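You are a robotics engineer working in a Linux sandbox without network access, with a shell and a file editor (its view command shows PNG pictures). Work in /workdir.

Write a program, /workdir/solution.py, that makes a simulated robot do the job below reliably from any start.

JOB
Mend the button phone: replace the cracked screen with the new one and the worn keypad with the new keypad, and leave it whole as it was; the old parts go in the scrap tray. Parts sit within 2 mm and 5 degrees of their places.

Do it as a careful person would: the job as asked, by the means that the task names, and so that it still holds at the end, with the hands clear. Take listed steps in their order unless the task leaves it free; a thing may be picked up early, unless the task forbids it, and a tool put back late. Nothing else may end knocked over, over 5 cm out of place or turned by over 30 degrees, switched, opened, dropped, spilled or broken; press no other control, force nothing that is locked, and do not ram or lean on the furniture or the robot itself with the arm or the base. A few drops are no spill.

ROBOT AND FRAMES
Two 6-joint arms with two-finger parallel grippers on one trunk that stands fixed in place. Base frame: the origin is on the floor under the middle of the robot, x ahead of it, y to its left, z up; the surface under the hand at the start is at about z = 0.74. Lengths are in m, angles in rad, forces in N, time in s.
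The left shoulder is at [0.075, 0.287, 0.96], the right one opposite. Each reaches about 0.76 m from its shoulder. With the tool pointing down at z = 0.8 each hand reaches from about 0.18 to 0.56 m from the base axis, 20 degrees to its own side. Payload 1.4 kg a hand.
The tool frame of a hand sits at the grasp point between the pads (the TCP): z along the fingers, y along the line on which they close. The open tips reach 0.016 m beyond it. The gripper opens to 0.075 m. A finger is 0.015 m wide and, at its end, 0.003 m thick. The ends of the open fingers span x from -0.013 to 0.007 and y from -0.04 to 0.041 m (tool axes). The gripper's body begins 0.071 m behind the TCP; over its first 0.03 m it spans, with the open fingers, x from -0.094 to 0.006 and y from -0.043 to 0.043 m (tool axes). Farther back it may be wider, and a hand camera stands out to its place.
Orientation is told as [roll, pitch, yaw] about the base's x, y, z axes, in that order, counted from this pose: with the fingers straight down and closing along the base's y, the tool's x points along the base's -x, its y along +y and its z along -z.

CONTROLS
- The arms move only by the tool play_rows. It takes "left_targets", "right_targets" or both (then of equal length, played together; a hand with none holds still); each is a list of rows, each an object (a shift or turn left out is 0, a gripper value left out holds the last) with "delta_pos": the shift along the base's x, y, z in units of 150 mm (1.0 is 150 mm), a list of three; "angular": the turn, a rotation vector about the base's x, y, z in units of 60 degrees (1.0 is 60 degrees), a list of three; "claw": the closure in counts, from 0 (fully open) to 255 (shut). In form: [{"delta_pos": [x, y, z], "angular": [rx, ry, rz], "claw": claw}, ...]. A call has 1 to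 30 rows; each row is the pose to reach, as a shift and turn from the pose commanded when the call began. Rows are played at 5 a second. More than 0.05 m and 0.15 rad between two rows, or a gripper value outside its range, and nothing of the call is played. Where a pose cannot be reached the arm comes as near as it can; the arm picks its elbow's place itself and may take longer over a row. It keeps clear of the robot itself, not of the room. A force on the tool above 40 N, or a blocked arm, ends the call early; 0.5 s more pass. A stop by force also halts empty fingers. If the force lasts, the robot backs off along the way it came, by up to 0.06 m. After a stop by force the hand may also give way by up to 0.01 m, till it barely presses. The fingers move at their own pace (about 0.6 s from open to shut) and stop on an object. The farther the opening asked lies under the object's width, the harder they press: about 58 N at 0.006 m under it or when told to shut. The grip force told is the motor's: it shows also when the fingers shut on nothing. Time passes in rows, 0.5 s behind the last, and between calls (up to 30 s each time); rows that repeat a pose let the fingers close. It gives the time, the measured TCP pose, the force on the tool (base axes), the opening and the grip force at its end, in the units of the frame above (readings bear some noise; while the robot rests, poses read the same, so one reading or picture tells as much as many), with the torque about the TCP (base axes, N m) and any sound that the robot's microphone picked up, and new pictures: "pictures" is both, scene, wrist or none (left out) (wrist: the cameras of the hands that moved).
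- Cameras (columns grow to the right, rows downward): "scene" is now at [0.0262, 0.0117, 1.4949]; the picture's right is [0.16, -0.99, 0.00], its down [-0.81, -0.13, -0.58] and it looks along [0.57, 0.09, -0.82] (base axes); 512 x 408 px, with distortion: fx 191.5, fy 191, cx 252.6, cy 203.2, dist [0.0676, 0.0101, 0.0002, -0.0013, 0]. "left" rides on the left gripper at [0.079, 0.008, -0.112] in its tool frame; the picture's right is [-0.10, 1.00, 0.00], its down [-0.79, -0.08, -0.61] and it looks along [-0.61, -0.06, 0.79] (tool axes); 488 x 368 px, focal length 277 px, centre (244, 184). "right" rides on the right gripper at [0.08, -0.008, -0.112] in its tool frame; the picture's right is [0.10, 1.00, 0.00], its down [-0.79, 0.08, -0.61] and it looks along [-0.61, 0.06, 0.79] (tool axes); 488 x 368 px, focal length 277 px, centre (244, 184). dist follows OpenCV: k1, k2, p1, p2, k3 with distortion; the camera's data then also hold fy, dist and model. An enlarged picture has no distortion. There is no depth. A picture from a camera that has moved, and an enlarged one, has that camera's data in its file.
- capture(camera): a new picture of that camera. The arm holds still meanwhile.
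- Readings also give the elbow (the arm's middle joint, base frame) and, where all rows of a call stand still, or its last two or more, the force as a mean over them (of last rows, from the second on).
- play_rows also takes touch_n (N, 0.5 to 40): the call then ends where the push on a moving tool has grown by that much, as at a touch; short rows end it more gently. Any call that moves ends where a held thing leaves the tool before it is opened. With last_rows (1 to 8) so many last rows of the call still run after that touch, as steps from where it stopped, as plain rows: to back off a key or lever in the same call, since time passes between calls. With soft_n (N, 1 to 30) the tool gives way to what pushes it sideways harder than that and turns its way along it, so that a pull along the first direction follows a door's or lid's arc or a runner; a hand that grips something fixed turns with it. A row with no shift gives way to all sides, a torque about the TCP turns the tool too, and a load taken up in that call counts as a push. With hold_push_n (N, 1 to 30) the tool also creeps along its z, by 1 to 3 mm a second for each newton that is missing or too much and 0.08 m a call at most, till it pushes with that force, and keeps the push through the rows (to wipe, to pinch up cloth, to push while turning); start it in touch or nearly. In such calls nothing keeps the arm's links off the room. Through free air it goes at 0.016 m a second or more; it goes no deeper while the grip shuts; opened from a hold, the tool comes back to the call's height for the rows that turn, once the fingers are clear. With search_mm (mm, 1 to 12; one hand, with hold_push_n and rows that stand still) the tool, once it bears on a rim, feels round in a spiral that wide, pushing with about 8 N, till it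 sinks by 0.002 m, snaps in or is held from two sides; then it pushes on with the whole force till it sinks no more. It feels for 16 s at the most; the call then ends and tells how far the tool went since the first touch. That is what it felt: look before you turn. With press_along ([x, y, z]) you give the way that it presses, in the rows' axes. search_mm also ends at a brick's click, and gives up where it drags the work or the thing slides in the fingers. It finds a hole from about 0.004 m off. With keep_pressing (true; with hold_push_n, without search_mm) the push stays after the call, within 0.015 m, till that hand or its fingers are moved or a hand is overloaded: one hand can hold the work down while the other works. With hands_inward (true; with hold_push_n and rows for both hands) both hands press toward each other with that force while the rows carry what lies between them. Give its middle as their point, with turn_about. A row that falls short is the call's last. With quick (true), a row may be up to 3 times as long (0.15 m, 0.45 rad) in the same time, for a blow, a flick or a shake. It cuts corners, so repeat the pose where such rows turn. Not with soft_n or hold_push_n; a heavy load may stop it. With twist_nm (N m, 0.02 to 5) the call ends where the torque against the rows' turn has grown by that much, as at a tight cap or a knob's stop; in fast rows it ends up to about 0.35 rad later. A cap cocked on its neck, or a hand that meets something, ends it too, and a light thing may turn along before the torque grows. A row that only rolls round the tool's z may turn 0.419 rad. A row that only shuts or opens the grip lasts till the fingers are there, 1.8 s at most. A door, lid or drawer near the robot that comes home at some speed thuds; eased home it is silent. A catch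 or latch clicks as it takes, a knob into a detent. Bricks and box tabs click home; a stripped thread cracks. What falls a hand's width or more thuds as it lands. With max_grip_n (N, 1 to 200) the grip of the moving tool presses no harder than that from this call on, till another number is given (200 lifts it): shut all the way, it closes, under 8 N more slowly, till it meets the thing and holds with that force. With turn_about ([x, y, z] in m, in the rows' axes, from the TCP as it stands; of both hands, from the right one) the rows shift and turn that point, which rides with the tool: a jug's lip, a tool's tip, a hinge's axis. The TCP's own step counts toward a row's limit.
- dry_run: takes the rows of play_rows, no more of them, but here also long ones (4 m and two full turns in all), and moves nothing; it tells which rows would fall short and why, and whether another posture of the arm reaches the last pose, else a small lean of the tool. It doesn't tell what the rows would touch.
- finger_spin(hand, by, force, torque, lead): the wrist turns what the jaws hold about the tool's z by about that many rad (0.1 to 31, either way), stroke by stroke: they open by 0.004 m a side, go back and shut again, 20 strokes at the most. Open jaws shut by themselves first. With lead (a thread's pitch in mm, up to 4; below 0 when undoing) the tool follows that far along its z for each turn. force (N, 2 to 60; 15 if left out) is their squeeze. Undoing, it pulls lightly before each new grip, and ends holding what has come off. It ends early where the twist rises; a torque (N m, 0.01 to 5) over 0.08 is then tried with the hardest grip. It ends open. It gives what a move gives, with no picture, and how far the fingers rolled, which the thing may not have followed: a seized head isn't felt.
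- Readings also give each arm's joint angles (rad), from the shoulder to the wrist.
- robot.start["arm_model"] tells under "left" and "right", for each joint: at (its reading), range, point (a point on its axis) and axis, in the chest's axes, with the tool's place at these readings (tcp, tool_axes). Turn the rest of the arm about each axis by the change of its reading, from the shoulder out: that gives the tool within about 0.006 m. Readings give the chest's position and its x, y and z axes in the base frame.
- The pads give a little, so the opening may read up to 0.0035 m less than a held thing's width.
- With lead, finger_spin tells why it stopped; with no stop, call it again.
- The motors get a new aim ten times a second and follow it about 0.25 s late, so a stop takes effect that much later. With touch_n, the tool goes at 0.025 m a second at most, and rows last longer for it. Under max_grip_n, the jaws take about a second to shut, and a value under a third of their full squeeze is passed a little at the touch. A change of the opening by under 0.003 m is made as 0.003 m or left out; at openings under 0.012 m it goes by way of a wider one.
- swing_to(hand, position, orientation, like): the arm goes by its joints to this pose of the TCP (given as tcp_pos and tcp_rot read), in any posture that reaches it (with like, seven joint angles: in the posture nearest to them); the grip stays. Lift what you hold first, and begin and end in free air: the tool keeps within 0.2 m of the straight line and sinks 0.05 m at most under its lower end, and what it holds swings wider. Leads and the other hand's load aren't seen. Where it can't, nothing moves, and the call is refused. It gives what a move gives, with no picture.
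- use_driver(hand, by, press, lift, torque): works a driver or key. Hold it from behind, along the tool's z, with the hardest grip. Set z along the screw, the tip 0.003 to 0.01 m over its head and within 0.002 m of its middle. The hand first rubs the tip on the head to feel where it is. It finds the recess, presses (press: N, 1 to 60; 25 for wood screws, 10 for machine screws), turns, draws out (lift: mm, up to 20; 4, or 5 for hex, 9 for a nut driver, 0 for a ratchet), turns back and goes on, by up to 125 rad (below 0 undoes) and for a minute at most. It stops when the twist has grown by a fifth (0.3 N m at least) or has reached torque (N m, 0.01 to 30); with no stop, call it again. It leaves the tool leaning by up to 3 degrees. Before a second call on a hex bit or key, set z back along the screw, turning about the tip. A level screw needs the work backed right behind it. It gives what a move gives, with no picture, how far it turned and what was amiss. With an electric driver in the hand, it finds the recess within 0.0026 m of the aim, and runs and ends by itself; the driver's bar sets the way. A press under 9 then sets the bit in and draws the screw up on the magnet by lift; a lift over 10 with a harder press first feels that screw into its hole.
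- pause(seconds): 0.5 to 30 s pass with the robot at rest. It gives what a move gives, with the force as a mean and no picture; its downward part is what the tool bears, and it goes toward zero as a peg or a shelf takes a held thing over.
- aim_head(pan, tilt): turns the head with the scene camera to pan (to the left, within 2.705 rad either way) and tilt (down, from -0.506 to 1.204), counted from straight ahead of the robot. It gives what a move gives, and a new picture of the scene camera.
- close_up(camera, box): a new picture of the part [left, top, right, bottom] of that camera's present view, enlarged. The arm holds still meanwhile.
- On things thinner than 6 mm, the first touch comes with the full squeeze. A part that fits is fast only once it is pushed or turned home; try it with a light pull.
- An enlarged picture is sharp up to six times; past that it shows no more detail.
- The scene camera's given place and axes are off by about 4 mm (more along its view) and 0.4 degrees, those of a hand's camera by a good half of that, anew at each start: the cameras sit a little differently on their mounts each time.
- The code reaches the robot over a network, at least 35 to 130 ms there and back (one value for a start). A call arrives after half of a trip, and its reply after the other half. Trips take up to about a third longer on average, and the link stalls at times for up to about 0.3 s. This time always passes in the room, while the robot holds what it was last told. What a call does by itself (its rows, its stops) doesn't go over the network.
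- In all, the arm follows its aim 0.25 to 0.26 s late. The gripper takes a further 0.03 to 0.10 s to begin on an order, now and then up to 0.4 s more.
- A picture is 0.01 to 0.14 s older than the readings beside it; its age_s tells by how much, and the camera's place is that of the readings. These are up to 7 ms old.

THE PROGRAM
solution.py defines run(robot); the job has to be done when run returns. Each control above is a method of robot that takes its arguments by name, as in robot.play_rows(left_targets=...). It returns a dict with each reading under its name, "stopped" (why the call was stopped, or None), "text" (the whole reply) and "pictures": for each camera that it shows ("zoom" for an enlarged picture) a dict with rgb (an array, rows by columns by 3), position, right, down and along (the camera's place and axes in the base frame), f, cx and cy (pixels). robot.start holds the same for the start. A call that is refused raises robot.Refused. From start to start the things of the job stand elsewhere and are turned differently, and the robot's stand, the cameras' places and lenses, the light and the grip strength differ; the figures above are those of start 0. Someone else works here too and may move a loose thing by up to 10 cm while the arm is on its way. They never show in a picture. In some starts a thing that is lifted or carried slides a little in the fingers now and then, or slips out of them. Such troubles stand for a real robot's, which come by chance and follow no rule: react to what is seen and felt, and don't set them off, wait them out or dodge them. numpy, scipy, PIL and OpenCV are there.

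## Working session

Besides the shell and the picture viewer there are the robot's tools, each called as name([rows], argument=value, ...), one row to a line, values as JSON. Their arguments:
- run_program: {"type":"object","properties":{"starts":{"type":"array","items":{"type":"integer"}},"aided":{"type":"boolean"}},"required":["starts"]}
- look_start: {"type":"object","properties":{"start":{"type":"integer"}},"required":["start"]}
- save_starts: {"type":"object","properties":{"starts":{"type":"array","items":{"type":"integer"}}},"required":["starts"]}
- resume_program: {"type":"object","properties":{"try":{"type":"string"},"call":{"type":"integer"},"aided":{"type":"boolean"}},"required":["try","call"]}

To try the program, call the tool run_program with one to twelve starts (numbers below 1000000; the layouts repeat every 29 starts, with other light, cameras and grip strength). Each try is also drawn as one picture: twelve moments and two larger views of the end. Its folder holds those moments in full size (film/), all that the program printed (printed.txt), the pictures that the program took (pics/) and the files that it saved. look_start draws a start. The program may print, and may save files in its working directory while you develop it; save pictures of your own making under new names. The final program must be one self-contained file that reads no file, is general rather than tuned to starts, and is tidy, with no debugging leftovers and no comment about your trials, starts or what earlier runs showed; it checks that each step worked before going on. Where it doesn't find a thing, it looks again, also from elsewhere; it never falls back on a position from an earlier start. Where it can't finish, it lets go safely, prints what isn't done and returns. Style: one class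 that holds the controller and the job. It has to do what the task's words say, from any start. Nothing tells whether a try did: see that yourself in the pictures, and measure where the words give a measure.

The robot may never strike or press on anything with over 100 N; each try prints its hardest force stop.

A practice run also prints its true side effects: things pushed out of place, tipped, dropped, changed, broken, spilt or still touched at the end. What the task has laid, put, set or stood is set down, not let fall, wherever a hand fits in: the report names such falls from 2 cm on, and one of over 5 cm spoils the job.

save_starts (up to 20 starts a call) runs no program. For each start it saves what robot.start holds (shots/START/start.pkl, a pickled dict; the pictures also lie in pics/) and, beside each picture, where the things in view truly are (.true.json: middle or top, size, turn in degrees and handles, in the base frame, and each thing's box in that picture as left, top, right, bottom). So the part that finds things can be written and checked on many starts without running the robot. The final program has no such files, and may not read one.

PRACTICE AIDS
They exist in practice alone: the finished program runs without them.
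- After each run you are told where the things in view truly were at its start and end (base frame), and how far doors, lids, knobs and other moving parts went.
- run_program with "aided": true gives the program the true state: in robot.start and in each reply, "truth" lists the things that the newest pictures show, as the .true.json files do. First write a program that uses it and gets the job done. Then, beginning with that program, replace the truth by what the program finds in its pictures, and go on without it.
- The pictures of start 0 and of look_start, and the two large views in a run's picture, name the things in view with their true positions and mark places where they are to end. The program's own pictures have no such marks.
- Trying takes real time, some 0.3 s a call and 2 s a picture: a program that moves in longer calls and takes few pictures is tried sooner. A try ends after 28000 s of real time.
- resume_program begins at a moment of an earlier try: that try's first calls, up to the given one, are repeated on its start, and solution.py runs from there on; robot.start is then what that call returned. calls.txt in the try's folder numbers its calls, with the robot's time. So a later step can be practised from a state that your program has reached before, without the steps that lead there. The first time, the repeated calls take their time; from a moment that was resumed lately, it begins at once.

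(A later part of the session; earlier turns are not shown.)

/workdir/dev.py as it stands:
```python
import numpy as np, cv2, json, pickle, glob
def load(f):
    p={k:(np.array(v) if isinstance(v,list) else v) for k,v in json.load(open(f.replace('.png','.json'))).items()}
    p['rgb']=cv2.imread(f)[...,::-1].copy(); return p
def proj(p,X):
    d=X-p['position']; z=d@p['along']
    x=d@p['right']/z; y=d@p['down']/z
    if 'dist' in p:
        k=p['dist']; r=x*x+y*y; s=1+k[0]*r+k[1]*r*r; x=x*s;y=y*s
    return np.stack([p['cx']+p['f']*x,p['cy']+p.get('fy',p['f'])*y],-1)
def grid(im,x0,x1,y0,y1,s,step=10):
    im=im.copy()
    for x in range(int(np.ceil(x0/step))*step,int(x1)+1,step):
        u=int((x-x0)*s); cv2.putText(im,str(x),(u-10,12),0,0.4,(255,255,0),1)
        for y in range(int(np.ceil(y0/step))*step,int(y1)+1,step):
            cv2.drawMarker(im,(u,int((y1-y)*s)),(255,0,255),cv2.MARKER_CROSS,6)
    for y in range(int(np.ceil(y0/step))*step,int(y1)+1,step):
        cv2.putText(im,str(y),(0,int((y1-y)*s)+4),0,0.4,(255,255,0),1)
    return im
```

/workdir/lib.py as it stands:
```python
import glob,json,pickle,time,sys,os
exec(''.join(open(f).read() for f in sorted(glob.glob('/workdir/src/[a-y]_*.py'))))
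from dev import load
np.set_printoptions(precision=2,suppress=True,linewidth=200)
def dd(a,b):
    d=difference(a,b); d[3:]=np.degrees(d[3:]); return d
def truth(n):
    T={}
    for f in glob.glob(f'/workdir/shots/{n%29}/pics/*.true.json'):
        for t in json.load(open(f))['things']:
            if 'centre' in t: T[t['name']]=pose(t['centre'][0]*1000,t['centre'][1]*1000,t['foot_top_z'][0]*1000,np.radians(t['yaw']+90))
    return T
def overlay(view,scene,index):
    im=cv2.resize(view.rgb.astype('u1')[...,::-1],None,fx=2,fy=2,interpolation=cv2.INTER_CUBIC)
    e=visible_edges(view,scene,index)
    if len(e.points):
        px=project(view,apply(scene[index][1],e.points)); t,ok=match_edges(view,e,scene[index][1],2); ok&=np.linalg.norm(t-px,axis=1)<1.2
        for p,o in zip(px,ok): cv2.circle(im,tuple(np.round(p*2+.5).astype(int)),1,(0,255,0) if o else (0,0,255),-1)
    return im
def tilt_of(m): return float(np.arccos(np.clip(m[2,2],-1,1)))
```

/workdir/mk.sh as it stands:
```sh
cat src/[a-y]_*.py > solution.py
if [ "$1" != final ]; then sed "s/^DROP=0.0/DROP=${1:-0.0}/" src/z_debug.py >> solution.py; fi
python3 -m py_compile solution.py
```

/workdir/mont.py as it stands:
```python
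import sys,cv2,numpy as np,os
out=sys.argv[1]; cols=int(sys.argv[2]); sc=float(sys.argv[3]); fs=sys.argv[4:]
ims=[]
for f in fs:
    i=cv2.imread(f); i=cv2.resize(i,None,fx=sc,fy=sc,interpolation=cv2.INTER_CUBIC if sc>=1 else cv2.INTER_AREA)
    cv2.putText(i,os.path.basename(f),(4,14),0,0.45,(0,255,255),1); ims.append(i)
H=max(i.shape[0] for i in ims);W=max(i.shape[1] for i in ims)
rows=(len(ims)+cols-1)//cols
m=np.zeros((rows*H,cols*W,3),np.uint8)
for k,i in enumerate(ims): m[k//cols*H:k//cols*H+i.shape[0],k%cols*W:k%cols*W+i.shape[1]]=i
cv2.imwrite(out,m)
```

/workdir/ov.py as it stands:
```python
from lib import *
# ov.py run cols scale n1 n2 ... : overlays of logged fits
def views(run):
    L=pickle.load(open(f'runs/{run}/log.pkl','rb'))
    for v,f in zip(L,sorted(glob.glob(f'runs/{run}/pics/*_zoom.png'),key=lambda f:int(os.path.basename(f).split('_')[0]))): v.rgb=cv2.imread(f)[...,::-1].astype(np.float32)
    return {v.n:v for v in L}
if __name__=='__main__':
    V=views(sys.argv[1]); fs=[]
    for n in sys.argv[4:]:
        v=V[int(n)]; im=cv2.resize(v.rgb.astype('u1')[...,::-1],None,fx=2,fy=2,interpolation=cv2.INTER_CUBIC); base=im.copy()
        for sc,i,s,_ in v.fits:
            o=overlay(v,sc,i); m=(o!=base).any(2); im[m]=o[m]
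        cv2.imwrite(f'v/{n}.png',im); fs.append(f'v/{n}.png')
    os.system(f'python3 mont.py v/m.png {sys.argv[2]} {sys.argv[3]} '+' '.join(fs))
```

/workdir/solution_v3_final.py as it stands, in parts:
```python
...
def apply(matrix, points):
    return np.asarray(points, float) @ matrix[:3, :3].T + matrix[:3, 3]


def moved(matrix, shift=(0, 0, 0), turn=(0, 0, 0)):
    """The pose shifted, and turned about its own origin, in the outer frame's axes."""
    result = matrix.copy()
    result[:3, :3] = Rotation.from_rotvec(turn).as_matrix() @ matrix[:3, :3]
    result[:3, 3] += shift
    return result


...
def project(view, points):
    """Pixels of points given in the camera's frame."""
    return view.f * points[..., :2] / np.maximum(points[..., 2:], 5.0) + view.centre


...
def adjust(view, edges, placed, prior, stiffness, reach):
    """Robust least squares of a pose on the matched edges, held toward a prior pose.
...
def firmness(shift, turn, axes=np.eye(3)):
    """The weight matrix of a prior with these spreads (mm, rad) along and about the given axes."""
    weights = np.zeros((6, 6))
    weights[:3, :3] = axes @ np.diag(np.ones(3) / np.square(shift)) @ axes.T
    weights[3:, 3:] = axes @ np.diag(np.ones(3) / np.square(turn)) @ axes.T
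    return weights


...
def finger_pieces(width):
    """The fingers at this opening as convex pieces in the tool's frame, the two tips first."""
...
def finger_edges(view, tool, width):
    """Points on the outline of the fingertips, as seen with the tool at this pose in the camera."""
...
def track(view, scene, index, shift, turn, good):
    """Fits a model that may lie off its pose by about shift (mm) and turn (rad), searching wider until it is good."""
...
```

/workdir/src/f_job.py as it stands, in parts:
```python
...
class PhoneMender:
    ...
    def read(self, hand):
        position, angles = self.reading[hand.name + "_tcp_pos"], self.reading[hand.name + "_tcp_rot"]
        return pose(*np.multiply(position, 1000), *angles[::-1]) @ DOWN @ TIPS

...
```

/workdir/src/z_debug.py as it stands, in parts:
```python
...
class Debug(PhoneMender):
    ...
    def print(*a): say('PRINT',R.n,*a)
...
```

```bash
cd /workdir && grep -n "front shell" runs/032_start41/log.txt | head -24; python3 ov.py 032_start41 2 0.5 280
```

```text
6:GRIP 8 front shell [513.5  69.7 766.0   0.0   0.0   0.4] left [0.0, 0.36, 0.0] z 4.0 open 18 cost 0.4 0s
10:GRIP 14 front shell [513.5  69.7 766.0   0.0   0.0   0.4] left [0.0, 0.36, 0.0] z 4.0 open 18 cost 0.4 0s
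16:  sight 35 front shell 0.69 [-0.2  0.1  0.0 -0.0  0.2 -0.1]
19:  spot 48 front shell True [1.63] [ 0.6  0.2  0.4 -0.2 -0.0  0.1] 
52:  spot o121 front shell True [1.72] [-1.3 -3.3  2.4  0.8  0.4 -0.1] 
135:GRIP 275 front shell [377.3 155.4 741.0   0.7   0.6   0.4] left [0.0, 0.36, 0.0] z 4.0 open 18 cost 0.4 0s
136:  spot 280 front shell False [0.0, 0.0, 0.0, 0.0]  
141:  spot o285 front shell False [0.0, 0.0, 0.0, 0.0]  
142:  spot o285 front shell True [1.71] [-17.6  57.9  -1.1  -0.4  -0.6  -1.2] 
143:GRIP 285 front shell [359.6 213.3 740.0   0.3   0.0  -0.7] left [0.0, 0.36, 0.0] z 4.0 open 18 cost 0.4 0s
144:  spot 288 front shell True [1.61] [-0.8  1.2 -1.7 -0.3  0.6  0.0] 
145:GRIP 288 front shell [358.8 214.5 738.2   0.0   0.6  -0.7] left [0.0, 0.36, 0.0] z 4.0 open 18 cost 0.4 0s
147:  sight 290 front shell 0.97 [ 0.4  1.4 -0.1 -0.2  0.0  0.2]
149:  sight 294 front shell 0.97 [ 0.2 -0.5  0.2 -0.0 -0.1 -0.1]
150:  sight 301 front shell 0.67 [-0.0  0.0 -0.1 -0.0  0.3 -0.0]
152:  sight 305 front shell 0.91 [-0.0 -0.0  0.1 -0.0 -0.1 -0.0]
154:  sight 307 front shell 0.92 [-0.1  0.0  0.1  0.0  0.0  0.0]
158:  sight 313 front shell 0.94 [ 0.1 -0.0 -0.0 -0.0 -0.0 -0.1]
161:  sight 315 front shell 0.93 [-0.0  0.0  0.0  0.1  0.0  0.0]
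164:  sight 324 front shell 0.93 [-0.0 -0.0 -0.0 -0.1  0.0 -0.0]
167:  sight 333 front shell 0.93 [-0.0  0.0 -0.0  0.1 -0.0  0.0]
170:  sight 338 front shell 0.95 [-0.0  0.0 -0.0 -0.0  0.6  0.0]
172: MISFIT 338 insert front shell [0.5 1.2 1.8] [-0.42, 0.28, 1.24, -0.55, -0.27, 0.04] [0.52, 0.07, 0.771] 0
180: MISFIT 346 sits front shell [ 0.7 -0.3  0.3] [-0.31, -0.59, -0.26, -0.44, -0.33, -0.03] [0.52, 0.07, 0.77] 0
```

View /workdir/v/m.png

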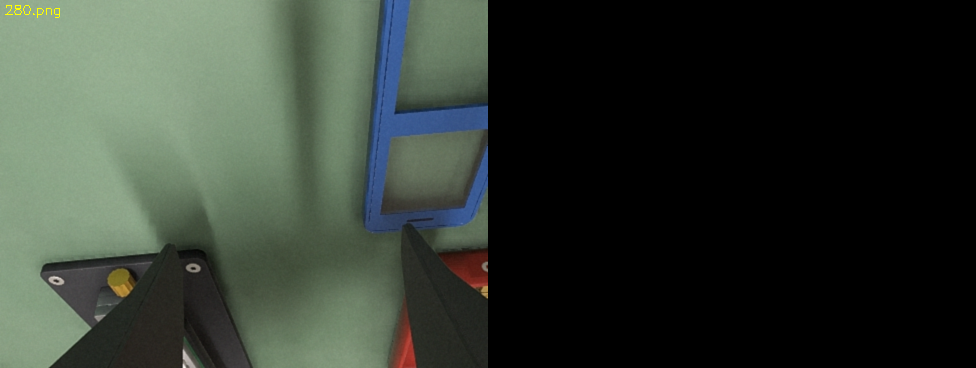

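```bash
cd /workdir && bash mk.sh 0.35
```

```text
(no output)
```

run_program(starts=[50,51,52,53,54,55,56,57,58,59], aided=true)

```text
start 50: the program ran to its end; ended at 506 s after 365 calls; force stops 0; side effects: none; picture: runs/033_start50/film.png
truly, at the start (base frame, m): new screen middle [0.47, -0.158, 0.756], turned -104.0 degrees; new keypad middle [0.388, -0.138, 0.757], turned -104.0 degrees; front shell middle [0.47, 0.02, 0.77], turned -90.0 degrees; cracked screen middle [0.496, 0.02, 0.769], turned -90.0 degrees; worn keypad middle [0.444, 0.02, 0.77], turned -90.0 degrees; mend scrap top [0.475, 0.22, 0.744], turned -90.0 degrees; small parts mat middle [0.429, -0.148, 0.746], turned -104.0 degrees; scrap tray middle [0.475, 0.22, 0.752], turned -90.0 degrees; press plate middle [0.445, -0.392, 0.756], turned -90.0 degrees; thumb nut middle [0.547, -0.375, 0.747], turned 0.0 degrees; leaflet middle [0.718, 0.103, 0.873], turned -107.0 degrees; thumb nut middle [0.547, -0.43, 0.747], turned 0.0 degrees
truly, at the end (base frame, m): new screen middle [0.496, 0.02, 0.769], turned -90.0 degrees; new keypad middle [0.444, 0.02, 0.77], turned -90.0 degrees; front shell middle [0.47, 0.02, 0.77], turned -90.0 degrees; cracked screen middle [0.51, 0.22, 0.747], turned -100.0 degrees; worn keypad middle [0.444, 0.218, 0.748], turned -101.0 degrees; mend scrap top [0.476, 0.219, 0.744], turned -90.0 degrees; press plate middle [0.445, -0.392, 0.756], turned -90.0 degrees; press base middle [0.445, -0.6, 0.767], turned -90.0 degrees; thumb nut middle [0.547, -0.375, 0.747], turned 0.0 degrees; thumb nut middle [0.547, -0.43, 0.747], turned 0.0 degrees; scrap tray middle [0.476, 0.219, 0.752], turned -90.0 degrees; thumb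 nut middle [0.547, -0.32, 0.747], turned 0.0 degrees; thumb nut middle [0.547, -0.485, 0.747], turned 0.0 degrees; small parts mat middle [0.429, -0.148, 0.746], turned -104.0 degrees
drop 0.70; 33 the front shell slipped out of the fingers; drop 0.49; 180 the new screen slipped out of the fingers; 190 the new screen is not where it was; 365 The phone is mended.

start 51: the program ran to its end; ended at 699 s after 494 calls; force stops 0; side effects: none; picture: runs/033_start51/film.png
truly, at the start (base frame, m): new screen middle [0.575, -0.279, 0.756], turned -118.0 degrees; new keypad middle [0.501, -0.239, 0.757], turned -118.0 degrees; front shell middle [0.47, -0.08, 0.77], turned -90.0 degrees; cracked screen middle [0.496, -0.08, 0.769], turned -90.0 degrees; worn keypad middle [0.444, -0.08, 0.77], turned -90.0 degrees; mend scrap top [0.475, 0.12, 0.744], turned -90.0 degrees; scrap tray middle [0.475, 0.12, 0.752], turned -90.0 degrees; small parts mat middle [0.538, -0.259, 0.746], turned -118.0 degrees; press plate middle [0.445, -0.492, 0.756], turned -90.0 degrees; thumb nut middle [0.547, -0.42, 0.747], turned 0.0 degrees
truly, at the end (base frame, m): new screen middle [0.496, -0.08, 0.769], turned -90.0 degrees; new keypad middle [0.444, -0.08, 0.77], turned -90.0 degrees; front shell middle [0.47, -0.08, 0.77], turned -90.0 degrees; cracked screen middle [0.513, 0.12, 0.747], turned -112.0 degrees; worn keypad middle [0.446, 0.125, 0.748], turned -42.0 degrees; mend scrap top [0.475, 0.12, 0.744], turned -90.0 degrees; press plate middle [0.445, -0.492, 0.756], turned -90.0 degrees; thumb nut middle [0.547, -0.42, 0.747], turned 0.0 degrees; thumb nut middle [0.547, -0.475, 0.747], turned 0.0 degrees; thumb nut middle [0.547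, -0.53, 0.747], turned 0.0 degrees; small parts mat middle [0.538, -0.259, 0.746], turned -118.0 degrees; thumb nut middle [0.547, -0.585, 0.747], turned 0.0 degrees; press base middle [0.445, -0.7, 0.767], turned -90.0 degrees; scrap tray middle [0.475, 0.12, 0.752], turned -90.0 degrees
drop 0.50; 47 the front shell slipped out of the fingers; drop 0.85; 253 the new keypad slipped out of the fingers; drop 0.35; 380 the front shell slipped out of the fingers; 390 the front shell is not where it was; 494 The phone is mended.

start 52: the program ran to its end; ended at 886 s after 663 calls; force stops 0; side effects: none; picture: runs/033_start52/film.png
truly, at the start (base frame, m): new screen middle [0.514, -0.117, 0.756], turned -98.0 degrees; new keypad middle [0.431, -0.106, 0.757], turned -98.0 degrees; front shell middle [0.52, 0.02, 0.77], turned -90.0 degrees; cracked screen middle [0.546, 0.02, 0.769], turned -90.0 degrees; worn keypad middle [0.494, 0.02, 0.77], turned -90.0 degrees; mend scrap top [0.525, 0.22, 0.744], turned -90.0 degrees; small parts mat middle [0.472, -0.111, 0.746], turned -98.0 degrees; scrap tray middle [0.525, 0.22, 0.752], turned -90.0 degrees; press plate middle [0.495, -0.392, 0.756], turned -90.0 degrees; thumb nut middle [0.597, -0.32, 0.747], turned 0.0 degrees; thumb nut middle [0.597, -0.375, 0.747], turned 0.0 degrees
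truly, at the end (base frame, m): new screen middle [0.546, 0.02, 0.769], turned -90.0 degrees; new keypad middle [0.494, 0.02, 0.77], turned -90.0 degrees; front shell middle [0.52, 0.02, 0.77], turned -90.0 degrees; cracked screen middle [0.561, 0.219, 0.747], turned -99.0 degrees; worn keypad middle [0.494, 0.22, 0.748], turned -99.0 degrees; mend scrap top [0.525, 0.22, 0.744], turned -90.0 degrees; press plate middle [0.495, -0.392, 0.756], turned -90.0 degrees; press base middle [0.495, -0.6, 0.767], turned -90.0 degrees; scrap tray middle [0.525, 0.22, 0.752], turned -90.0 degrees; thumb nut middle [0.597, -0.375, 0.747], turned 0.0 degrees; thumb nut middle [0.597, -0.43, 0.747], turned 0.0 degrees; thumb nut middle [0.597, -0.32, 0.747], turned 0.0 degrees; thumb nut middle [0.597, -0.485, 0.747], turned 0.0 degrees; small parts mat middle [0.474, -0.115, 0.746], turned -99.0 degrees
drop 0.17; 89 the cracked screen slipped out of the fingers; drop 0.48; 312 the new screen slipped out of the fingers; drop 0.72; 463 the new keypad slipped out of the fingers; 663 The phone is mended.

start 53: the program ran to its end; ended at 582 s after 481 calls; force stops 0; side effects: none; picture: runs/033_start53/film.png
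truly, at the start (base frame, m): new screen middle [0.539, -0.111, 0.756], turned -74.0 degrees; new keypad middle [0.458, -0.134, 0.757], turned -74.0 degrees; front shell middle [0.47, 0.02, 0.77], turned -90.0 degrees; cracked screen middle [0.496, 0.02, 0.769], turned -90.0 degrees; worn keypad middle [0.444, 0.02, 0.77], turned -90.0 degrees; mend scrap top [0.475, 0.22, 0.744], turned -90.0 degrees; scrap tray middle [0.475, 0.22, 0.752], turned -90.0 degrees; small parts mat middle [0.498, -0.123, 0.746], turned -74.0 degrees; press plate middle [0.445, -0.392, 0.756], turned -90.0 degrees; thumb nut middle [0.547, -0.32, 0.747], turned 0.0 degrees; thumb nut middle [0.547, -0.375, 0.747], turned 0.0 degrees; thumb nut middle [0.547, -0.43, 0.747], turned 0.0 degrees
truly, at the end (base frame, m): new screen middle [0.496, 0.02, 0.769], turned -90.0 degrees; new keypad middle [0.444, 0.02, 0.77], turned -90.0 degrees; front shell middle [0.47, 0.02, 0.77], turned -90.0 degrees; cracked screen middle [0.51, 0.221, 0.747], turned -99.0 degrees; worn keypad middle [0.441, 0.219, 0.748], turned -101.0 degrees; mend scrap top [0.475, 0.22, 0.744], turned -90.0 degrees; press plate middle [0.445, -0.392, 0.756], turned -90.0 degrees; press base middle [0.445, -0.6, 0.767], turned -90.0 degrees; scrap tray middle [0.475, 0.22, 0.752], turned -90.0 degrees; thumb nut middle [0.547, -0.375, 0.747], turned 0.0 degrees; thumb nut middle [0.547, -0.43, 0.747], turned 0.0 degrees; thumb nut middle [0.547, -0.32, 0.747], turned 0.0 degrees; thumb nut middle [0.547, -0.485, 0.747], turned 0.0 degrees; small parts mat middle [0.498, -0.123, 0.746], turned -74.0 degrees
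drop 0.01; 58 the front shell slipped out of the fingers; drop 0.02; 200 the new screen slipped out of the fingers; 481 The phone is mended.

start 54: the program ran to its end; ended at 192 s after 119 calls; force stops 0; side effects: none; picture: runs/033_start54/film.png
truly, at the start (base frame, m): new screen middle [0.529, -0.192, 0.756], turned -81.0 degrees; new keypad middle [0.446, -0.205, 0.757], turned -81.0 degrees; front shell middle [0.47, -0.03, 0.77], turned -90.0 degrees; cracked screen middle [0.496, -0.03, 0.769], turned -90.0 degrees; worn keypad middle [0.444, -0.03, 0.77], turned -90.0 degrees; mend scrap top [0.475, 0.17, 0.744], turned -90.0 degrees; press plate middle [0.445, -0.442, 0.756], turned -90.0 degrees; press base middle [0.445, -0.65, 0.767], turned -90.0 degrees; scrap tray middle [0.475, 0.17, 0.752], turned -90.0 degrees; thumb nut middle [0.547, -0.48, 0.747], turned 0.0 degrees; thumb nut middle [0.547, -0.535, 0.747], turned 0.0 degrees; thumb nut middle [0.547, -0.425, 0.747], turned 0.0 degrees; thumb nut middle [0.547, -0.37, 0.747], turned 0.0 degrees; small parts mat middle [0.488, -0.198, 0.746], turned -81.0 degrees
truly, at the end (base frame, m): new screen middle [0.529, -0.192, 0.756], turned -81.0 degrees; new keypad middle [0.446, -0.205, 0.757], turned -81.0 degrees; front shell middle [0.337, 0.058, 0.744], turned -90.0 degrees; cracked screen middle [0.496, -0.03, 0.769], turned -90.0 degrees; worn keypad middle [0.444, -0.03, 0.77], turned -90.0 degrees; mend scrap top [0.475, 0.17, 0.744], turned -90.0 degrees; press plate middle [0.445, -0.442, 0.756], turned -90.0 degrees; thumb nut middle [0.547, -0.425, 0.747], turned 0.0 degrees; thumb nut middle [0.547, -0.37, 0.747], turned 0.0 degrees; thumb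 nut middle [0.547, -0.48, 0.747], turned 0.0 degrees; small parts mat middle [0.488, -0.198, 0.746], turned -81.0 degrees; press base middle [0.445, -0.65, 0.767], turned -90.0 degrees; scrap tray middle [0.475, 0.17, 0.752], turned -90.0 degrees; thumb nut middle [0.547, -0.535, 0.747], turned 0.0 degrees
61 the phone is not where it was; 69 the phone is not where it was; 77 the phone is not where it was; 85 the phone is not where it was; 93 the phone is not where it was; 101 the phone is not where it was; 109 the phone is not where it was; 117 the phone is not where it was; 119 Not done: scrapping the cracked screen; scrapping the worn keypad; fitting the new screen; fitting the new keypad; snapping the front shell on; checking that the old parts lie in the tray

start 55: the program ran to its end; ended at 670 s after 521 calls; force stops 0; side effects: none; picture: runs/033_start55/film.png
truly, at the start (base frame, m): new screen middle [0.464, -0.049, 0.756], turned -72.0 degrees; new keypad middle [0.384, -0.075, 0.757], turned -72.0 degrees; front shell middle [0.47, 0.07, 0.77], turned -90.0 degrees; cracked screen middle [0.496, 0.07, 0.769], turned -90.0 degrees; worn keypad middle [0.444, 0.07, 0.77], turned -90.0 degrees; mend scrap top [0.475, 0.27, 0.744], turned -90.0 degrees; scrap tray middle [0.475, 0.27, 0.752], turned -90.0 degrees; small parts mat middle [0.424, -0.062, 0.746], turned -72.0 degrees; press plate middle [0.445, -0.342, 0.756], turned -90.0 degrees; thumb nut middle [0.547, -0.325, 0.747], turned 0.0 degrees
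truly, at the end (base frame, m): new screen middle [0.496, 0.07, 0.769], turned -90.0 degrees; new keypad middle [0.444, 0.07, 0.77], turned -90.0 degrees; front shell middle [0.47, 0.07, 0.77], turned -90.0 degrees; cracked screen middle [0.505, 0.27, 0.747], turned -4.0 degrees; worn keypad middle [0.433, 0.261, 0.748], turned -99.0 degrees; mend scrap top [0.475, 0.27, 0.744], turned -90.0 degrees; press plate middle [0.445, -0.342, 0.756], turned -90.0 degrees; press base middle [0.445, -0.55, 0.767], turned -90.0 degrees; scrap tray middle [0.475, 0.27, 0.752], turned -90.0 degrees; thumb nut middle [0.547, -0.38, 0.747], turned 0.0 degrees; thumb nut middle [0.547, -0.435, 0.747], turned 0.0 degrees; thumb nut middle [0.547, -0.325, 0.747], turned 0.0 degrees; thumb nut middle [0.547, -0.27, 0.747], turned 0.0 degrees; small parts mat middle [0.424, -0.062, 0.746], turned -72.0 degrees; glued phone middle [0.42, -0.74, 0.745], turned -90.0 degrees
drop 0.19; 91 the cracked screen slipped out of the fingers; 161 the scrap tray is not where it was; 193 the worn keypad slipped out of the fingers; drop 0.77; 230 the new screen slipped out of the fingers; drop 0.23; 381 the new keypad slipped out of the fingers; 521 The phone is mended.

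start 56: the program ran to its end; ended at 388 s after 307 calls; force stops 0; side effects: none; picture: runs/033_start56/film.png
truly, at the start (base frame, m): new screen middle [0.53, -0.146, 0.756], turned -74.0 degrees; new keypad middle [0.449, -0.17, 0.757], turned -74.0 degrees; front shell middle [0.47, -0.03, 0.77], turned -90.0 degrees; cracked screen middle [0.496, -0.03, 0.769], turned -90.0 degrees; worn keypad middle [0.444, -0.03, 0.77], turned -90.0 degrees; mend scrap top [0.475, 0.17, 0.744], turned -90.0 degrees; scrap tray middle [0.475, 0.17, 0.752], turned -90.0 degrees; small parts mat middle [0.489, -0.158, 0.746], turned -74.0 degrees; press plate middle [0.445, -0.442, 0.756], turned -90.0 degrees; thumb nut middle [0.547, -0.37, 0.747], turned 0.0 degrees; leaflet middle [0.723, 0.059, 0.873], turned -91.0 degrees
truly, at the end (base frame, m): new screen middle [0.496, -0.03, 0.769], turned -90.0 degrees; new keypad middle [0.444, -0.03, 0.77], turned -90.0 degrees; front shell middle [0.47, -0.03, 0.77], turned -90.0 degrees; cracked screen middle [0.509, 0.171, 0.747], turned -107.0 degrees; worn keypad middle [0.448, 0.16, 0.748], turned 64.0 degrees; mend scrap top [0.475, 0.17, 0.744], turned -90.0 degrees; press plate middle [0.445, -0.442, 0.756], turned -90.0 degrees; thumb nut middle [0.547, -0.37, 0.747], turned 0.0 degrees; thumb nut middle [0.547, -0.425, 0.747], turned 0.0 degrees; thumb nut middle [0.547, -0.48, 0.747], turned 0.0 degrees; press base middle [0.445, -0.65, 0.767], turned -90.0 degrees; thumb nut middle [0.547, -0.535, 0.747], turned 0.0 degrees; scrap tray middle [0.475, 0.17, 0.752], turned -90.0 degrees; small parts mat middle [0.489, -0.158, 0.746], turned -74.0 degrees
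drop 0.77; 111 the worn keypad slipped out of the fingers; drop 0.37; 134 the new screen slipped out of the fingers; 307 The phone is mended.

start 57: the program ran to its end; ended at 676 s after 576 calls; force stops 0; side effects: none; picture: runs/033_start57/film.png
truly, at the start (base frame, m): new screen middle [0.419, -0.054, 0.756], turned -87.0 degrees; new keypad middle [0.335, -0.058, 0.757], turned -87.0 degrees; front shell middle [0.47, 0.07, 0.77], turned -90.0 degrees; cracked screen middle [0.496, 0.07, 0.769], turned -90.0 degrees; worn keypad middle [0.444, 0.07, 0.77], turned -90.0 degrees; mend scrap top [0.475, 0.27, 0.744], turned -90.0 degrees; small parts mat middle [0.377, -0.056, 0.746], turned -87.0 degrees; scrap tray middle [0.475, 0.27, 0.752], turned -90.0 degrees; press plate middle [0.445, -0.342, 0.756], turned -90.0 degrees; thumb nut middle [0.547, -0.27, 0.747], turned 0.0 degrees; leaflet middle [0.733, 0.167, 0.873], turned -105.0 degrees; thumb nut middle [0.547, -0.325, 0.747], turned 0.0 degrees
truly, at the end (base frame, m): new screen middle [0.496, 0.07, 0.769], turned -90.0 degrees; new keypad middle [0.444, 0.07, 0.77], turned -90.0 degrees; front shell middle [0.47, 0.07, 0.77], turned -90.0 degrees; cracked screen middle [0.512, 0.271, 0.747], turned -94.0 degrees; worn keypad middle [0.456, 0.27, 0.748], turned -94.0 degrees; mend scrap top [0.475, 0.27, 0.744], turned -90.0 degrees; press plate middle [0.445, -0.342, 0.756], turned -90.0 degrees; press base middle [0.445, -0.55, 0.767], turned -90.0 degrees; scrap tray middle [0.475, 0.27, 0.752], turned -90.0 degrees; thumb nut middle [0.547, -0.38, 0.747], turned 0.0 degrees; thumb nut middle [0.547, -0.435, 0.747], turned 0.0 degrees; thumb nut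 middle [0.547, -0.325, 0.747], turned 0.0 degrees; thumb nut middle [0.547, -0.27, 0.747], turned 0.0 degrees; small parts mat middle [0.377, -0.056, 0.746], turned -87.0 degrees; glued phone middle [0.42, -0.74, 0.745], turned -90.0 degrees
drop 0.58; 61 the front shell slipped out of the fingers; drop 0.72; 276 the worn keypad slipped out of the fingers; 326 the worn keypad is not where it was; 576 The phone is mended.

start 58: the program ran to its end; ended at 703 s after 564 calls; force stops 0; side effects: none; picture: runs/033_start58/film.png
truly, at the start (base frame, m): new screen middle [0.49, -0.216, 0.756], turned -124.0 degrees; new keypad middle [0.421, -0.169, 0.757], turned -124.0 degrees; front shell middle [0.47, -0.03, 0.77], turned -90.0 degrees; cracked screen middle [0.496, -0.03, 0.769], turned -90.0 degrees; worn keypad middle [0.444, -0.03, 0.77], turned -90.0 degrees; mend scrap top [0.475, 0.17, 0.744], turned -90.0 degrees; small parts mat middle [0.455, -0.193, 0.746], turned -124.0 degrees; scrap tray middle [0.475, 0.17, 0.752], turned -90.0 degrees; thumb nut middle [0.547, -0.37, 0.747], turned 0.0 degrees; press plate middle [0.445, -0.442, 0.756], turned -90.0 degrees; thumb nut middle [0.547, -0.425, 0.747], turned 0.0 degrees; thumb nut middle [0.547, -0.48, 0.747], turned 0.0 degrees; leaflet middle [0.743, 0.003, 0.873], turned -71.0 degrees
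truly, at the end (base frame, m): new screen middle [0.496, -0.03, 0.769], turned -90.0 degrees; new keypad middle [0.444, -0.03, 0.77], turned -90.0 degrees; front shell middle [0.47, -0.03, 0.77], turned -90.0 degrees; cracked screen middle [0.512, 0.169, 0.747], turned -106.0 degrees; worn keypad middle [0.442, 0.172, 0.748], turned -18.0 degrees; mend scrap top [0.475, 0.17, 0.744], turned -90.0 degrees; press plate middle [0.445, -0.442, 0.756], turned -90.0 degrees; thumb nut middle [0.547, -0.425, 0.747], turned 0.0 degrees; thumb nut middle [0.547, -0.37, 0.747], turned 0.0 degrees; thumb nut middle [0.547, -0.48, 0.747], turned 0.0 degrees; small parts mat middle [0.455, -0.193, 0.746], turned -124.0 degrees; press base middle [0.445, -0.65, 0.767], turned -90.0 degrees; thumb nut middle [0.547, -0.535, 0.747], turned 0.0 degrees; scrap tray middle [0.475, 0.17, 0.752], turned -90.0 degrees
drop 0.03; 42 the front shell slipped out of the fingers; drop 0.10; 166 the worn keypad slipped out of the fingers; 382 the new screen does not go in; 564 The phone is mended.

start 59: the program ran to its end; ended at 651 s after 501 calls; force stops 0; side effects: none; picture: runs/033_start59/film.png
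truly, at the start (base frame, m): new screen middle [0.455, -0.23, 0.756], turned -115.0 degrees; new keypad middle [0.379, -0.194, 0.757], turned -115.0 degrees; front shell middle [0.47, -0.03, 0.77], turned -90.0 degrees; cracked screen middle [0.496, -0.03, 0.769], turned -90.0 degrees; worn keypad middle [0.444, -0.03, 0.77], turned -90.0 degrees; mend scrap top [0.475, 0.17, 0.744], turned -90.0 degrees; small parts mat middle [0.417, -0.212, 0.746], turned -115.0 degrees; scrap tray middle [0.475, 0.17, 0.752], turned -90.0 degrees; press plate middle [0.445, -0.442, 0.756], turned -90.0 degrees; thumb nut middle [0.547, -0.37, 0.747], turned 0.0 degrees; leaflet middle [0.706, -0.162, 0.873], turned -86.0 degrees
truly, at the end (base frame, m): new screen middle [0.496, -0.03, 0.769], turned -90.0 degrees; new keypad middle [0.444, -0.03, 0.77], turned -90.0 degrees; front shell middle [0.47, -0.03, 0.77], turned -90.0 degrees; cracked screen middle [0.509, 0.17, 0.747], turned -17.0 degrees; worn keypad middle [0.44, 0.171, 0.748], turned -108.0 degrees; mend scrap top [0.475, 0.17, 0.744], turned -90.0 degrees; press plate middle [0.445, -0.442, 0.756], turned -90.0 degrees; small parts mat middle [0.417, -0.212, 0.746], turned -115.0 degrees; thumb nut middle [0.547, -0.425, 0.747], turned 0.0 degrees; thumb nut middle [0.547, -0.37, 0.747], turned 0.0 degrees; thumb nut middle [0.547, -0.48, 0.747], turned 0.0 degrees; press base middle [0.445, -0.65, 0.767], turned -90.0 degrees; thumb nut middle [0.547, -0.535, 0.747], turned 0.0 degrees; scrap tray middle [0.475, 0.17, 0.752], turned -90.0 degrees
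drop 0.33; 82 the cracked screen slipped out of the fingers; drop 0.82; 311 the front shell slipped out of the fingers; 501 The phone is mended.
```

```bash
cd /workdir && head -45 runs/033_start54/log.txt; ls runs/033_start54/pics | head -30
```

```text
  spot o5 phone True [1.69] [467.4 -20.7 740.0   0.0   0.0   0.0] 
  spot o8 scrap tray True [1.75] [473.7 179.5 740.0   0.0   0.0 179.7] 
  spot o8 parts mat True [1.85] [ 486.1 -188.6  740.0   -0.0   -0.0 -171.1] 
  spot o8 new screen True [1.9] [ 526.1 -181.8  752.8    1.2    0.4    9.2] 
  spot o8 new keypad True [1.73] [ 443.1 -194.3  753.0    1.1   -0.9    9.6] 
GRIP 8 front shell [467.4 -20.7 766.0   0.0   0.0   0.0] right [0.0, 0.24, 0.0] z 3.3 open 18 cost 0.3 0s
  sight 11 phone 0.97 [ 1.3 -4.6  0.0  1.0  0.3  0.2]
 calib right 0.92 [ 0.6 -4.3  1.1 -0.1 -0.0  0.1] [-1.8  6.1 -0.3 -1.0 -0.3 -0.2]
  sight 14 phone 0.92 [ 1.6 -2.3  0.1 -0.1 -0.0 -0.3]
GRIP 14 front shell [467.4 -20.7 766.0   0.0   0.0   0.0] right [0.0, 0.24, 0.0] z 3.3 open 18 cost 0.3 0s
  settle [-1.0  0.1  1.9  0.2 -0.1  0.1] 0 [-1.0  0.1  1.9  0.2 -0.1  0.1]
  sight 16 phone 0.95 [ 0.2  0.2 -0.3 -0.0 -0.1  0.0]
  settle [-1.0  0.8  2.7  0.3 -0.1  0.2] 8 [ 0.8  0.1  1.3  0.1 -0.6  0.0]
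  sight 26 phone 0.96 [-0.2  0.6  0.4  0.1 -0.0  0.1]
  settle [ 1.0 -0.5  0.9 -0.0 -0.6 -0.1] 8 [-0.2  0.0 -0.1  0.1 -0.5 -0.1]
  sight 35 phone 0.95 [-0.3  0.4  0.0  0.0 -0.1 -0.0]
  !! 42 play_rows None ['heard: pop']
  sight 44 front shell 0.69 [-0.1 -0.1 -0.1 -0.1  0.1 -0.0]
 picked 44 w 49.0 corner [-4.5  0.1  0.6] [  0.4 -14.4   0.0]
  press 0 [0.2, 0.2, -0.4] [ 0.3 -0.2  0.4  0.1  0.0  0.1]
  spot 56 front shell True [1.68] [ 0.2  0.3 -0.1  0.3 -0.0 -0.1] 
GRIP 56 cracked screen [493.4 -20.7 766.0   0.0   0.0   0.0] left [0.0, 0.48, 0.0] z 4.1 open 18 cost 0.5 0s
  sight FAIL 61 phone 0.47
PRINT 61 Mishap: the phone is not where it was
  spot o66 scrap tray True [1.76] [ 0.1  0.2  0.0  0.0  0.0 -0.0] 
  spot o66 parts mat True [1.86] [ 0.0 -0.0  0.0  0.0  0.0  0.0] 
  spot o66 cracked screen True [1.72] [-0.1 -0.2 -0.3  0.9  1.3  0.4] 
  spot o66 new screen True [1.89] [-0.0  0.0  0.0 -0.0 -0.0 -0.0] 
  spot o66 new keypad True [1.72] [-0.0  0.0  0.0 -0.3 -0.2 -0.1] 
  spot o66 front shell True [1.77] [ 1.3 -1.8 -1.0  0.2 -0.1  0.0] 
GRIP 66 cracked screen [493.2 -20.9 765.7   0.9   1.3   0.4] left [0.0, 0.54, 0.0] z 4.4 open 18 cost 0.6 0s
  sight FAIL 69 phone 0.40
PRINT 69 Mishap: the phone is not where it was
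  spot o74 scrap tray True [1.78] [0.0 0.0 0.0 0.0 0.0 0.1] 
  spot o74 parts mat True [1.86] [ 0.0  0.0  0.0  0.0  0.0 -0.0] 
  spot o74 cracked screen True [1.69] [-0.7  0.0  1.0  0.1  0.1  0.0] 
  spot o74 new screen True [1.89] [ 0.0 -0.0 -0.0  0.0 -0.0  0.0] 
  spot o74 new keypad True [1.73] [-0.0 -0.0  0.0 -0.3  0.2 -0.2] 
  spot o74 front shell True [1.77] [-0.0 -0.0  0.0 -0.2  0.0 -0.0] 
GRIP 74 cracked screen [492.5 -20.9 766.7   1.0   1.4   0.5] left [0.0, 0.54, 0.0] z 4.4 open 18 cost 0.6 0s
  sight FAIL 77 phone 0.38
PRINT 77 Mishap: the phone is not where it was
  spot o82 scrap tray True [1.75] [-0.0 -0.2  0.0  0.0  0.0 -0.1] 
  spot o82 parts mat True [1.86] [-0.0  0.0  0.0  0.0  0.0 -0.0] 
  spot o82 cracked screen True [1.69] [-0.0  0.0  0.0  0.2  0.0  0.1] 
000_left.json
000_left.png
000_right.json
000_right.png
000_scene.json
000_scene.png
003_scene.json
003_scene.png
004_zoom.json
004_zoom.png
005_zoom.json
005_zoom.png
006_scene.json
006_scene.png
007_zoom.json
007_zoom.png
008_zoom.json
008_zoom.png
012_zoom.json
012_zoom.png
015_zoom.json
015_zoom.png
017_zoom.json
017_zoom.png
029_zoom.json
029_zoom.png
040_zoom.json
040_zoom.png
050_zoom.json
050_zoom.png
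```

```bash
cd /workdir && python3 ov.py 033_start54 2 0.6 11 61 69 77; cat lib.py
```

```text
import glob,json,pickle,time,sys,os
exec(''.join(open(f).read() for f in sorted(glob.glob('/workdir/src/[a-y]_*.py'))))
from dev import load
np.set_printoptions(precision=2,suppress=True,linewidth=200)
def dd(a,b):
    d=difference(a,b); d[3:]=np.degrees(d[3:]); return d
def truth(n):
    T={}
    for f in glob.glob(f'/workdir/shots/{n%29}/pics/*.true.json'):
        for t in json.load(open(f))['things']:
            if 'centre' in t: T[t['name']]=pose(t['centre'][0]*1000,t['centre'][1]*1000,t['foot_top_z'][0]*1000,np.radians(t['yaw']+90))
    return T
def overlay(view,scene,index):
    im=cv2.resize(view.rgb.astype('u1')[...,::-1],None,fx=2,fy=2,interpolation=cv2.INTER_CUBIC)
    e=visible_edges(view,scene,index)
    if len(e.points):
        px=project(view,apply(scene[index][1],e.points)); t,ok=match_edges(view,e,scene[index][1],2); ok&=np.linalg.norm(t-px,axis=1)<1.2
        for p,o in zip(px,ok): cv2.circle(im,tuple(np.round(p*2+.5).astype(int)),1,(0,255,0) if o else (0,0,255),-1)
    return im
def tilt_of(m): return float(np.arccos(np.clip(m[2,2],-1,1)))
```

View /workdir/v/m.png

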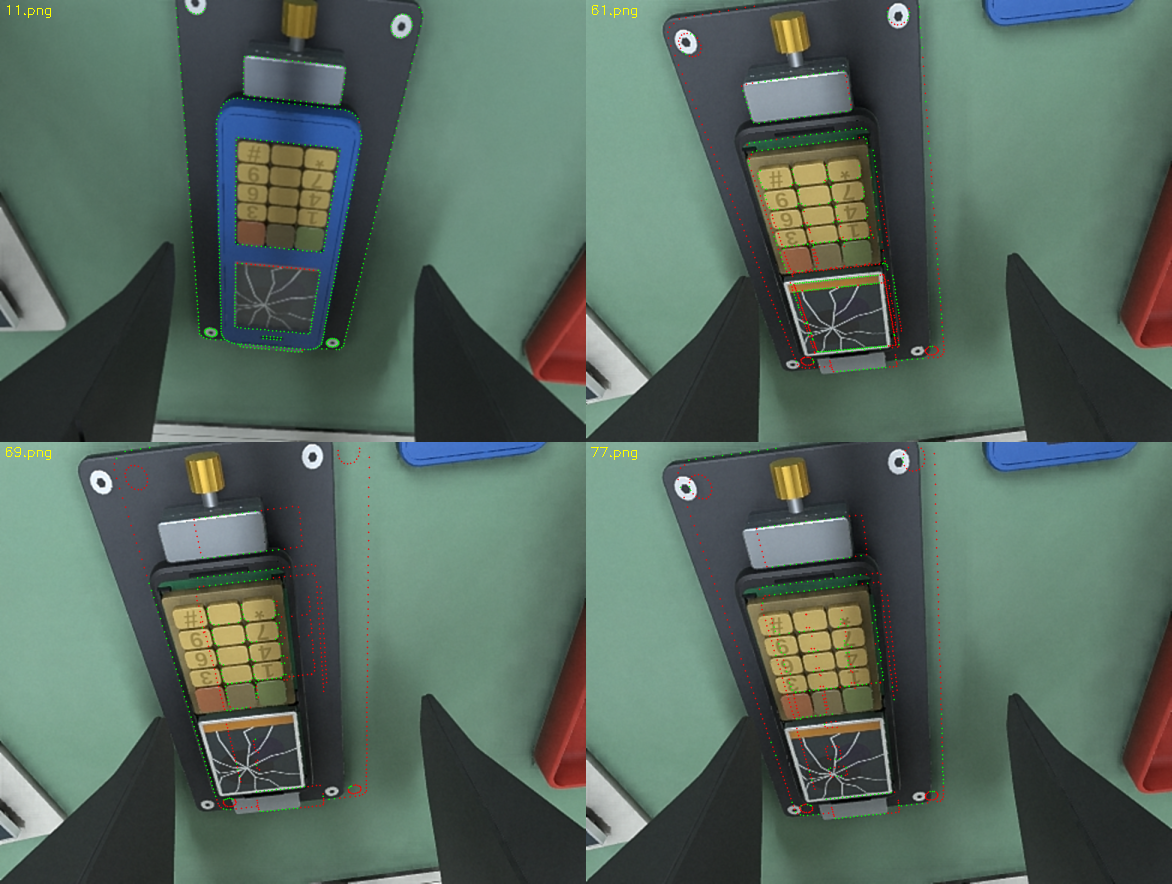

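```bash
cd /workdir && cat > t15.py <<'E'
from lib import *
from ov import views
V=views('033_start54')
for n in (61,69,77):
    v=V[n]; sc,i,s,prior=v.fits[-1]; sc=list(sc); sc[i]=(sc[i][0],prior)
    best=None
    for dx in (-40,-20,0,20,40):
        sc[i]=(sc[i][0],moved(prior,(dx,0,0))); p,s=track(v,sc,i,10,0.05,1.0)
        if best is None or s>best[1]: best=(p,s)
    print(n,v.f,prior[:3,3],'%.2f'%best[1],dd(best[0],prior),project(v,best[0][:3,3])-project(v,prior[:3,3]))
E
python3 t15.py; grep -h -B1 "calib" runs/02[4-9]*/log.txt runs/03*/log.txt | grep sight | awk '{$1="";$2="";$3="";print}' | tr -d '[]' | awk '{d=sqrt($2*$2+$3*$3+$4*$4); print int(d),$0}' | sort -rn | head -20
```

```text
61 414.3 [  1.54 -52.44 224.9 ] 0.92 [-23.5    6.25  -1.06  -1.15  -2.23  -1.74] [-43.48  11.1 ]
69 412.3 [  1.11 -52.47 224.43] 0.92 [-23.19   6.15  -0.9   -1.13  -2.1   -1.65] [-42.76  10.95]
77 411.7 [  1.21 -50.08 223.02] 0.92 [-23.37   6.66  -1.16  -1.2   -2.17  -1.59] [-43.36  11.88]
21    0.97  6.1 17.8 10.6 2.1 -3.5 2.1
20    0.96 12.4 15.7 5.3 1.7 -2.8 2.0
19    0.95  5.5 -17.3 6.5 -2.2 -0.7 -1.5
18    0.97  1.9 17.5 5.4 3.0 -2.1 -0.1
16    0.96  5.5 15.1 3.2 2.7 -1.7 -0.2
16    0.93  0.3 15.3 -6.6 2.4 7.2 -5.0
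15    0.97  3.2 -15.3 -2.5 -2.2 1.8 2.2
15    0.93  8.0 -9.9 8.1 -1.8 -1.0 1.4
14    1.00  3.9 12.0 6.2 0.7 -2.2 -1.3
14    0.95  -2.9 -14.6 1.0 -4.0 0.3 2.9
14    0.75  1.3 14.1 -0.4 1.9 2.1 0.7
12    1.00  8.5 7.1 6.2 0.4 -2.2 -1.8
12    1.00  5.2 9.8 4.8 1.9 -0.8 -1.4
12    1.00  3.2 11.3 5.4 2.4 -2.6 2.3
12    0.99 -3.2 10.3 6.2 2.1 -2.8 1.9
12    0.96  3.6 12.3 0.4 0.9 0.4 0.4
12    0.92  6.0 -11.4 1.6 1.2 -1.1 0.2
12    0.88  0.5 12.3 2.9 2.4 -1.3 -0.1
11    0.99  6.8 -9.3 2.0 -0.8 -1.4 0.2
11    0.97 -5.6 -9.8 -2.1 -1.3 2.4 2.3
```

```bash
cd /workdir && grep -h "calib" runs/01[2-9]*/log.txt runs/02*/log.txt runs/03*/log.txt | tr -d '[]' | awk 'NF==15' > /tmp/cal.txt; python3 - <<'E'
import numpy as np
np.set_printoptions(precision=2,suppress=True,linewidth=200)
A=np.array([l.split()[2:] for l in open('/tmp/cal.txt')],float); print(len(A)); print(A.mean(0)); print(A.std(0)); print(np.abs(A).max(0)); print(np.sort(A[:,0])[:10])
E
cat > t16.py <<'E'
# collects the calibration views
from lib import *
from ov import views
import re
S=[]
for r in sorted(glob.glob('runs/0*')):
    if int(r[5:8])<23 or not os.path.exists(r+'/log.pkl'): continue
    L=open(r+'/log.txt').read().split('\n'); ns=[int(L[i-1].split()[1]) for i,l in enumerate(L) if l.startswith(' calib')]
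    if int(r[5:8]) in (27,28,29,30): continue
    V=views(r[5:])
    for n in ns:
        v=V[n]; v.truth=None; v.rgb=v.rgb.astype('u1'); v.run=r[5:]; S.append(v)
pickle.dump(S,open('cal.pkl','wb')); print(len(S))
E
python3 t16.py
```

```text
69
[ 0.82 -0.12  0.02 -0.44 -0.09 -0.01  0.03 -2.59 -0.59 -1.14 -0.16 -0.04 -0.13]
[0.09 1.61 1.61 2.78 0.04 0.02 0.1  3.6  7.01 2.38 1.78 1.73 2.13]
[ 0.93  5.2   4.5   9.8   0.1   0.1   0.3  10.   14.6   8.1   4.    7.2   5.3 ]
[0.52 0.53 0.54 0.56 0.67 0.69 0.7  0.72 0.72 0.73]
58
```

```bash
cd /workdir && grep -H "calib" runs/02*/log.txt runs/03*/log.txt | awk '$4<0.72' | cut -c1-150; cat > t17.py <<'E'
from lib import *
S=pickle.load(open('cal.pkl','rb')); fs=[]
def mount_of(v,w=75):
    A=np.vstack(finger_pieces(w)); B=np.vstack(v.fingers); R=Rotation.align_vectors(B-B.mean(0),A-A.mean(0))[0].as_matrix(); M=np.eye(4); M[:3,:3]=R; M[:3,3]=B.mean(0)-R@A.mean(0); return M
if __name__=='__main__':
  for v in S:
    v.rgb=v.rgb.astype('f4'); M=mount_of(v); e=finger_edges(v,M,75); _,ag=adjust(v,e,M,M,firmness(2.5,0.005),2)
    if ag.mean()<0.72:
        print(v.run,v.n,ag.mean()); im=cv2.resize(v.rgb.astype('u1')[...,::-1],None,fx=2,fy=2,interpolation=cv2.INTER_CUBIC)
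        for p,o in zip(project(v,apply(M,e.points)),ag): cv2.circle(im,tuple(np.round(p*2+.5).astype(int)),2,(0,255,0) if o else (0,0,255),-1)
        f=f'v/{v.run}_{v.n}.png'; cv2.imwrite(f,im); fs.append(f)
  os.system('python3 mont.py v/m.png 3 0.45 '+' '.join(fs[:6]))
E
python3 t17.py
```

```text
runs/021_start22/log.txt: calib left 0.56 [-1.3  0.0  2.3 -0.0  0.0  0.0] [ 1.1  3.8 -6.6  1.8  0.7 -1.9]
runs/021_start23/log.txt: calib left 0.69 [-2.0 -0.7 -0.3 -0.0 -0.0  0.1] [-5.0  8.7 -0.9  0.8  1.4 -0.2]
runs/024_start22/log.txt: calib left 0.70 [-1.5  0.4  1.2 -0.0  0.0 -0.1] [-0.3  2.7 -4.8  1.3  0.8 -2.0]
runs/024_start23/log.txt: calib right 0.54 [-1.1 -0.8 -3.4 -0.0 -0.0  0.1] [-5.4 -7.6 -4.8 -0.4  2.2  1.8]
runs/025_start24/log.txt: calib right 0.67 [-0.2  2.8 -0.1 -0.0  0.0 -0.1] [ 6.7 -6.7 -4.7 -2.1  2.8 -1.9]
runs/026_start33/log.txt: calib left 0.52 [ 1.0 -0.2 -2.5 -0.0 -0.0  0.1] [-4.9 13.6 -5.6  2.2  0.7  1.5]
runs/026_start36/log.txt: calib left 0.53 [ 1.2  0.8 -0.0 -0.0  0.0 -0.1] [-3.4  4.6 -4.2  1.4 -0.1  0.3]
024_start22 62 0.6875
024_start23 11 0.6979166666666666
024_start23 127 0.5625
025_start24 115 0.6666666666666666
026_start33 122 0.5208333333333334
026_start36 52 0.5208333333333334
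```

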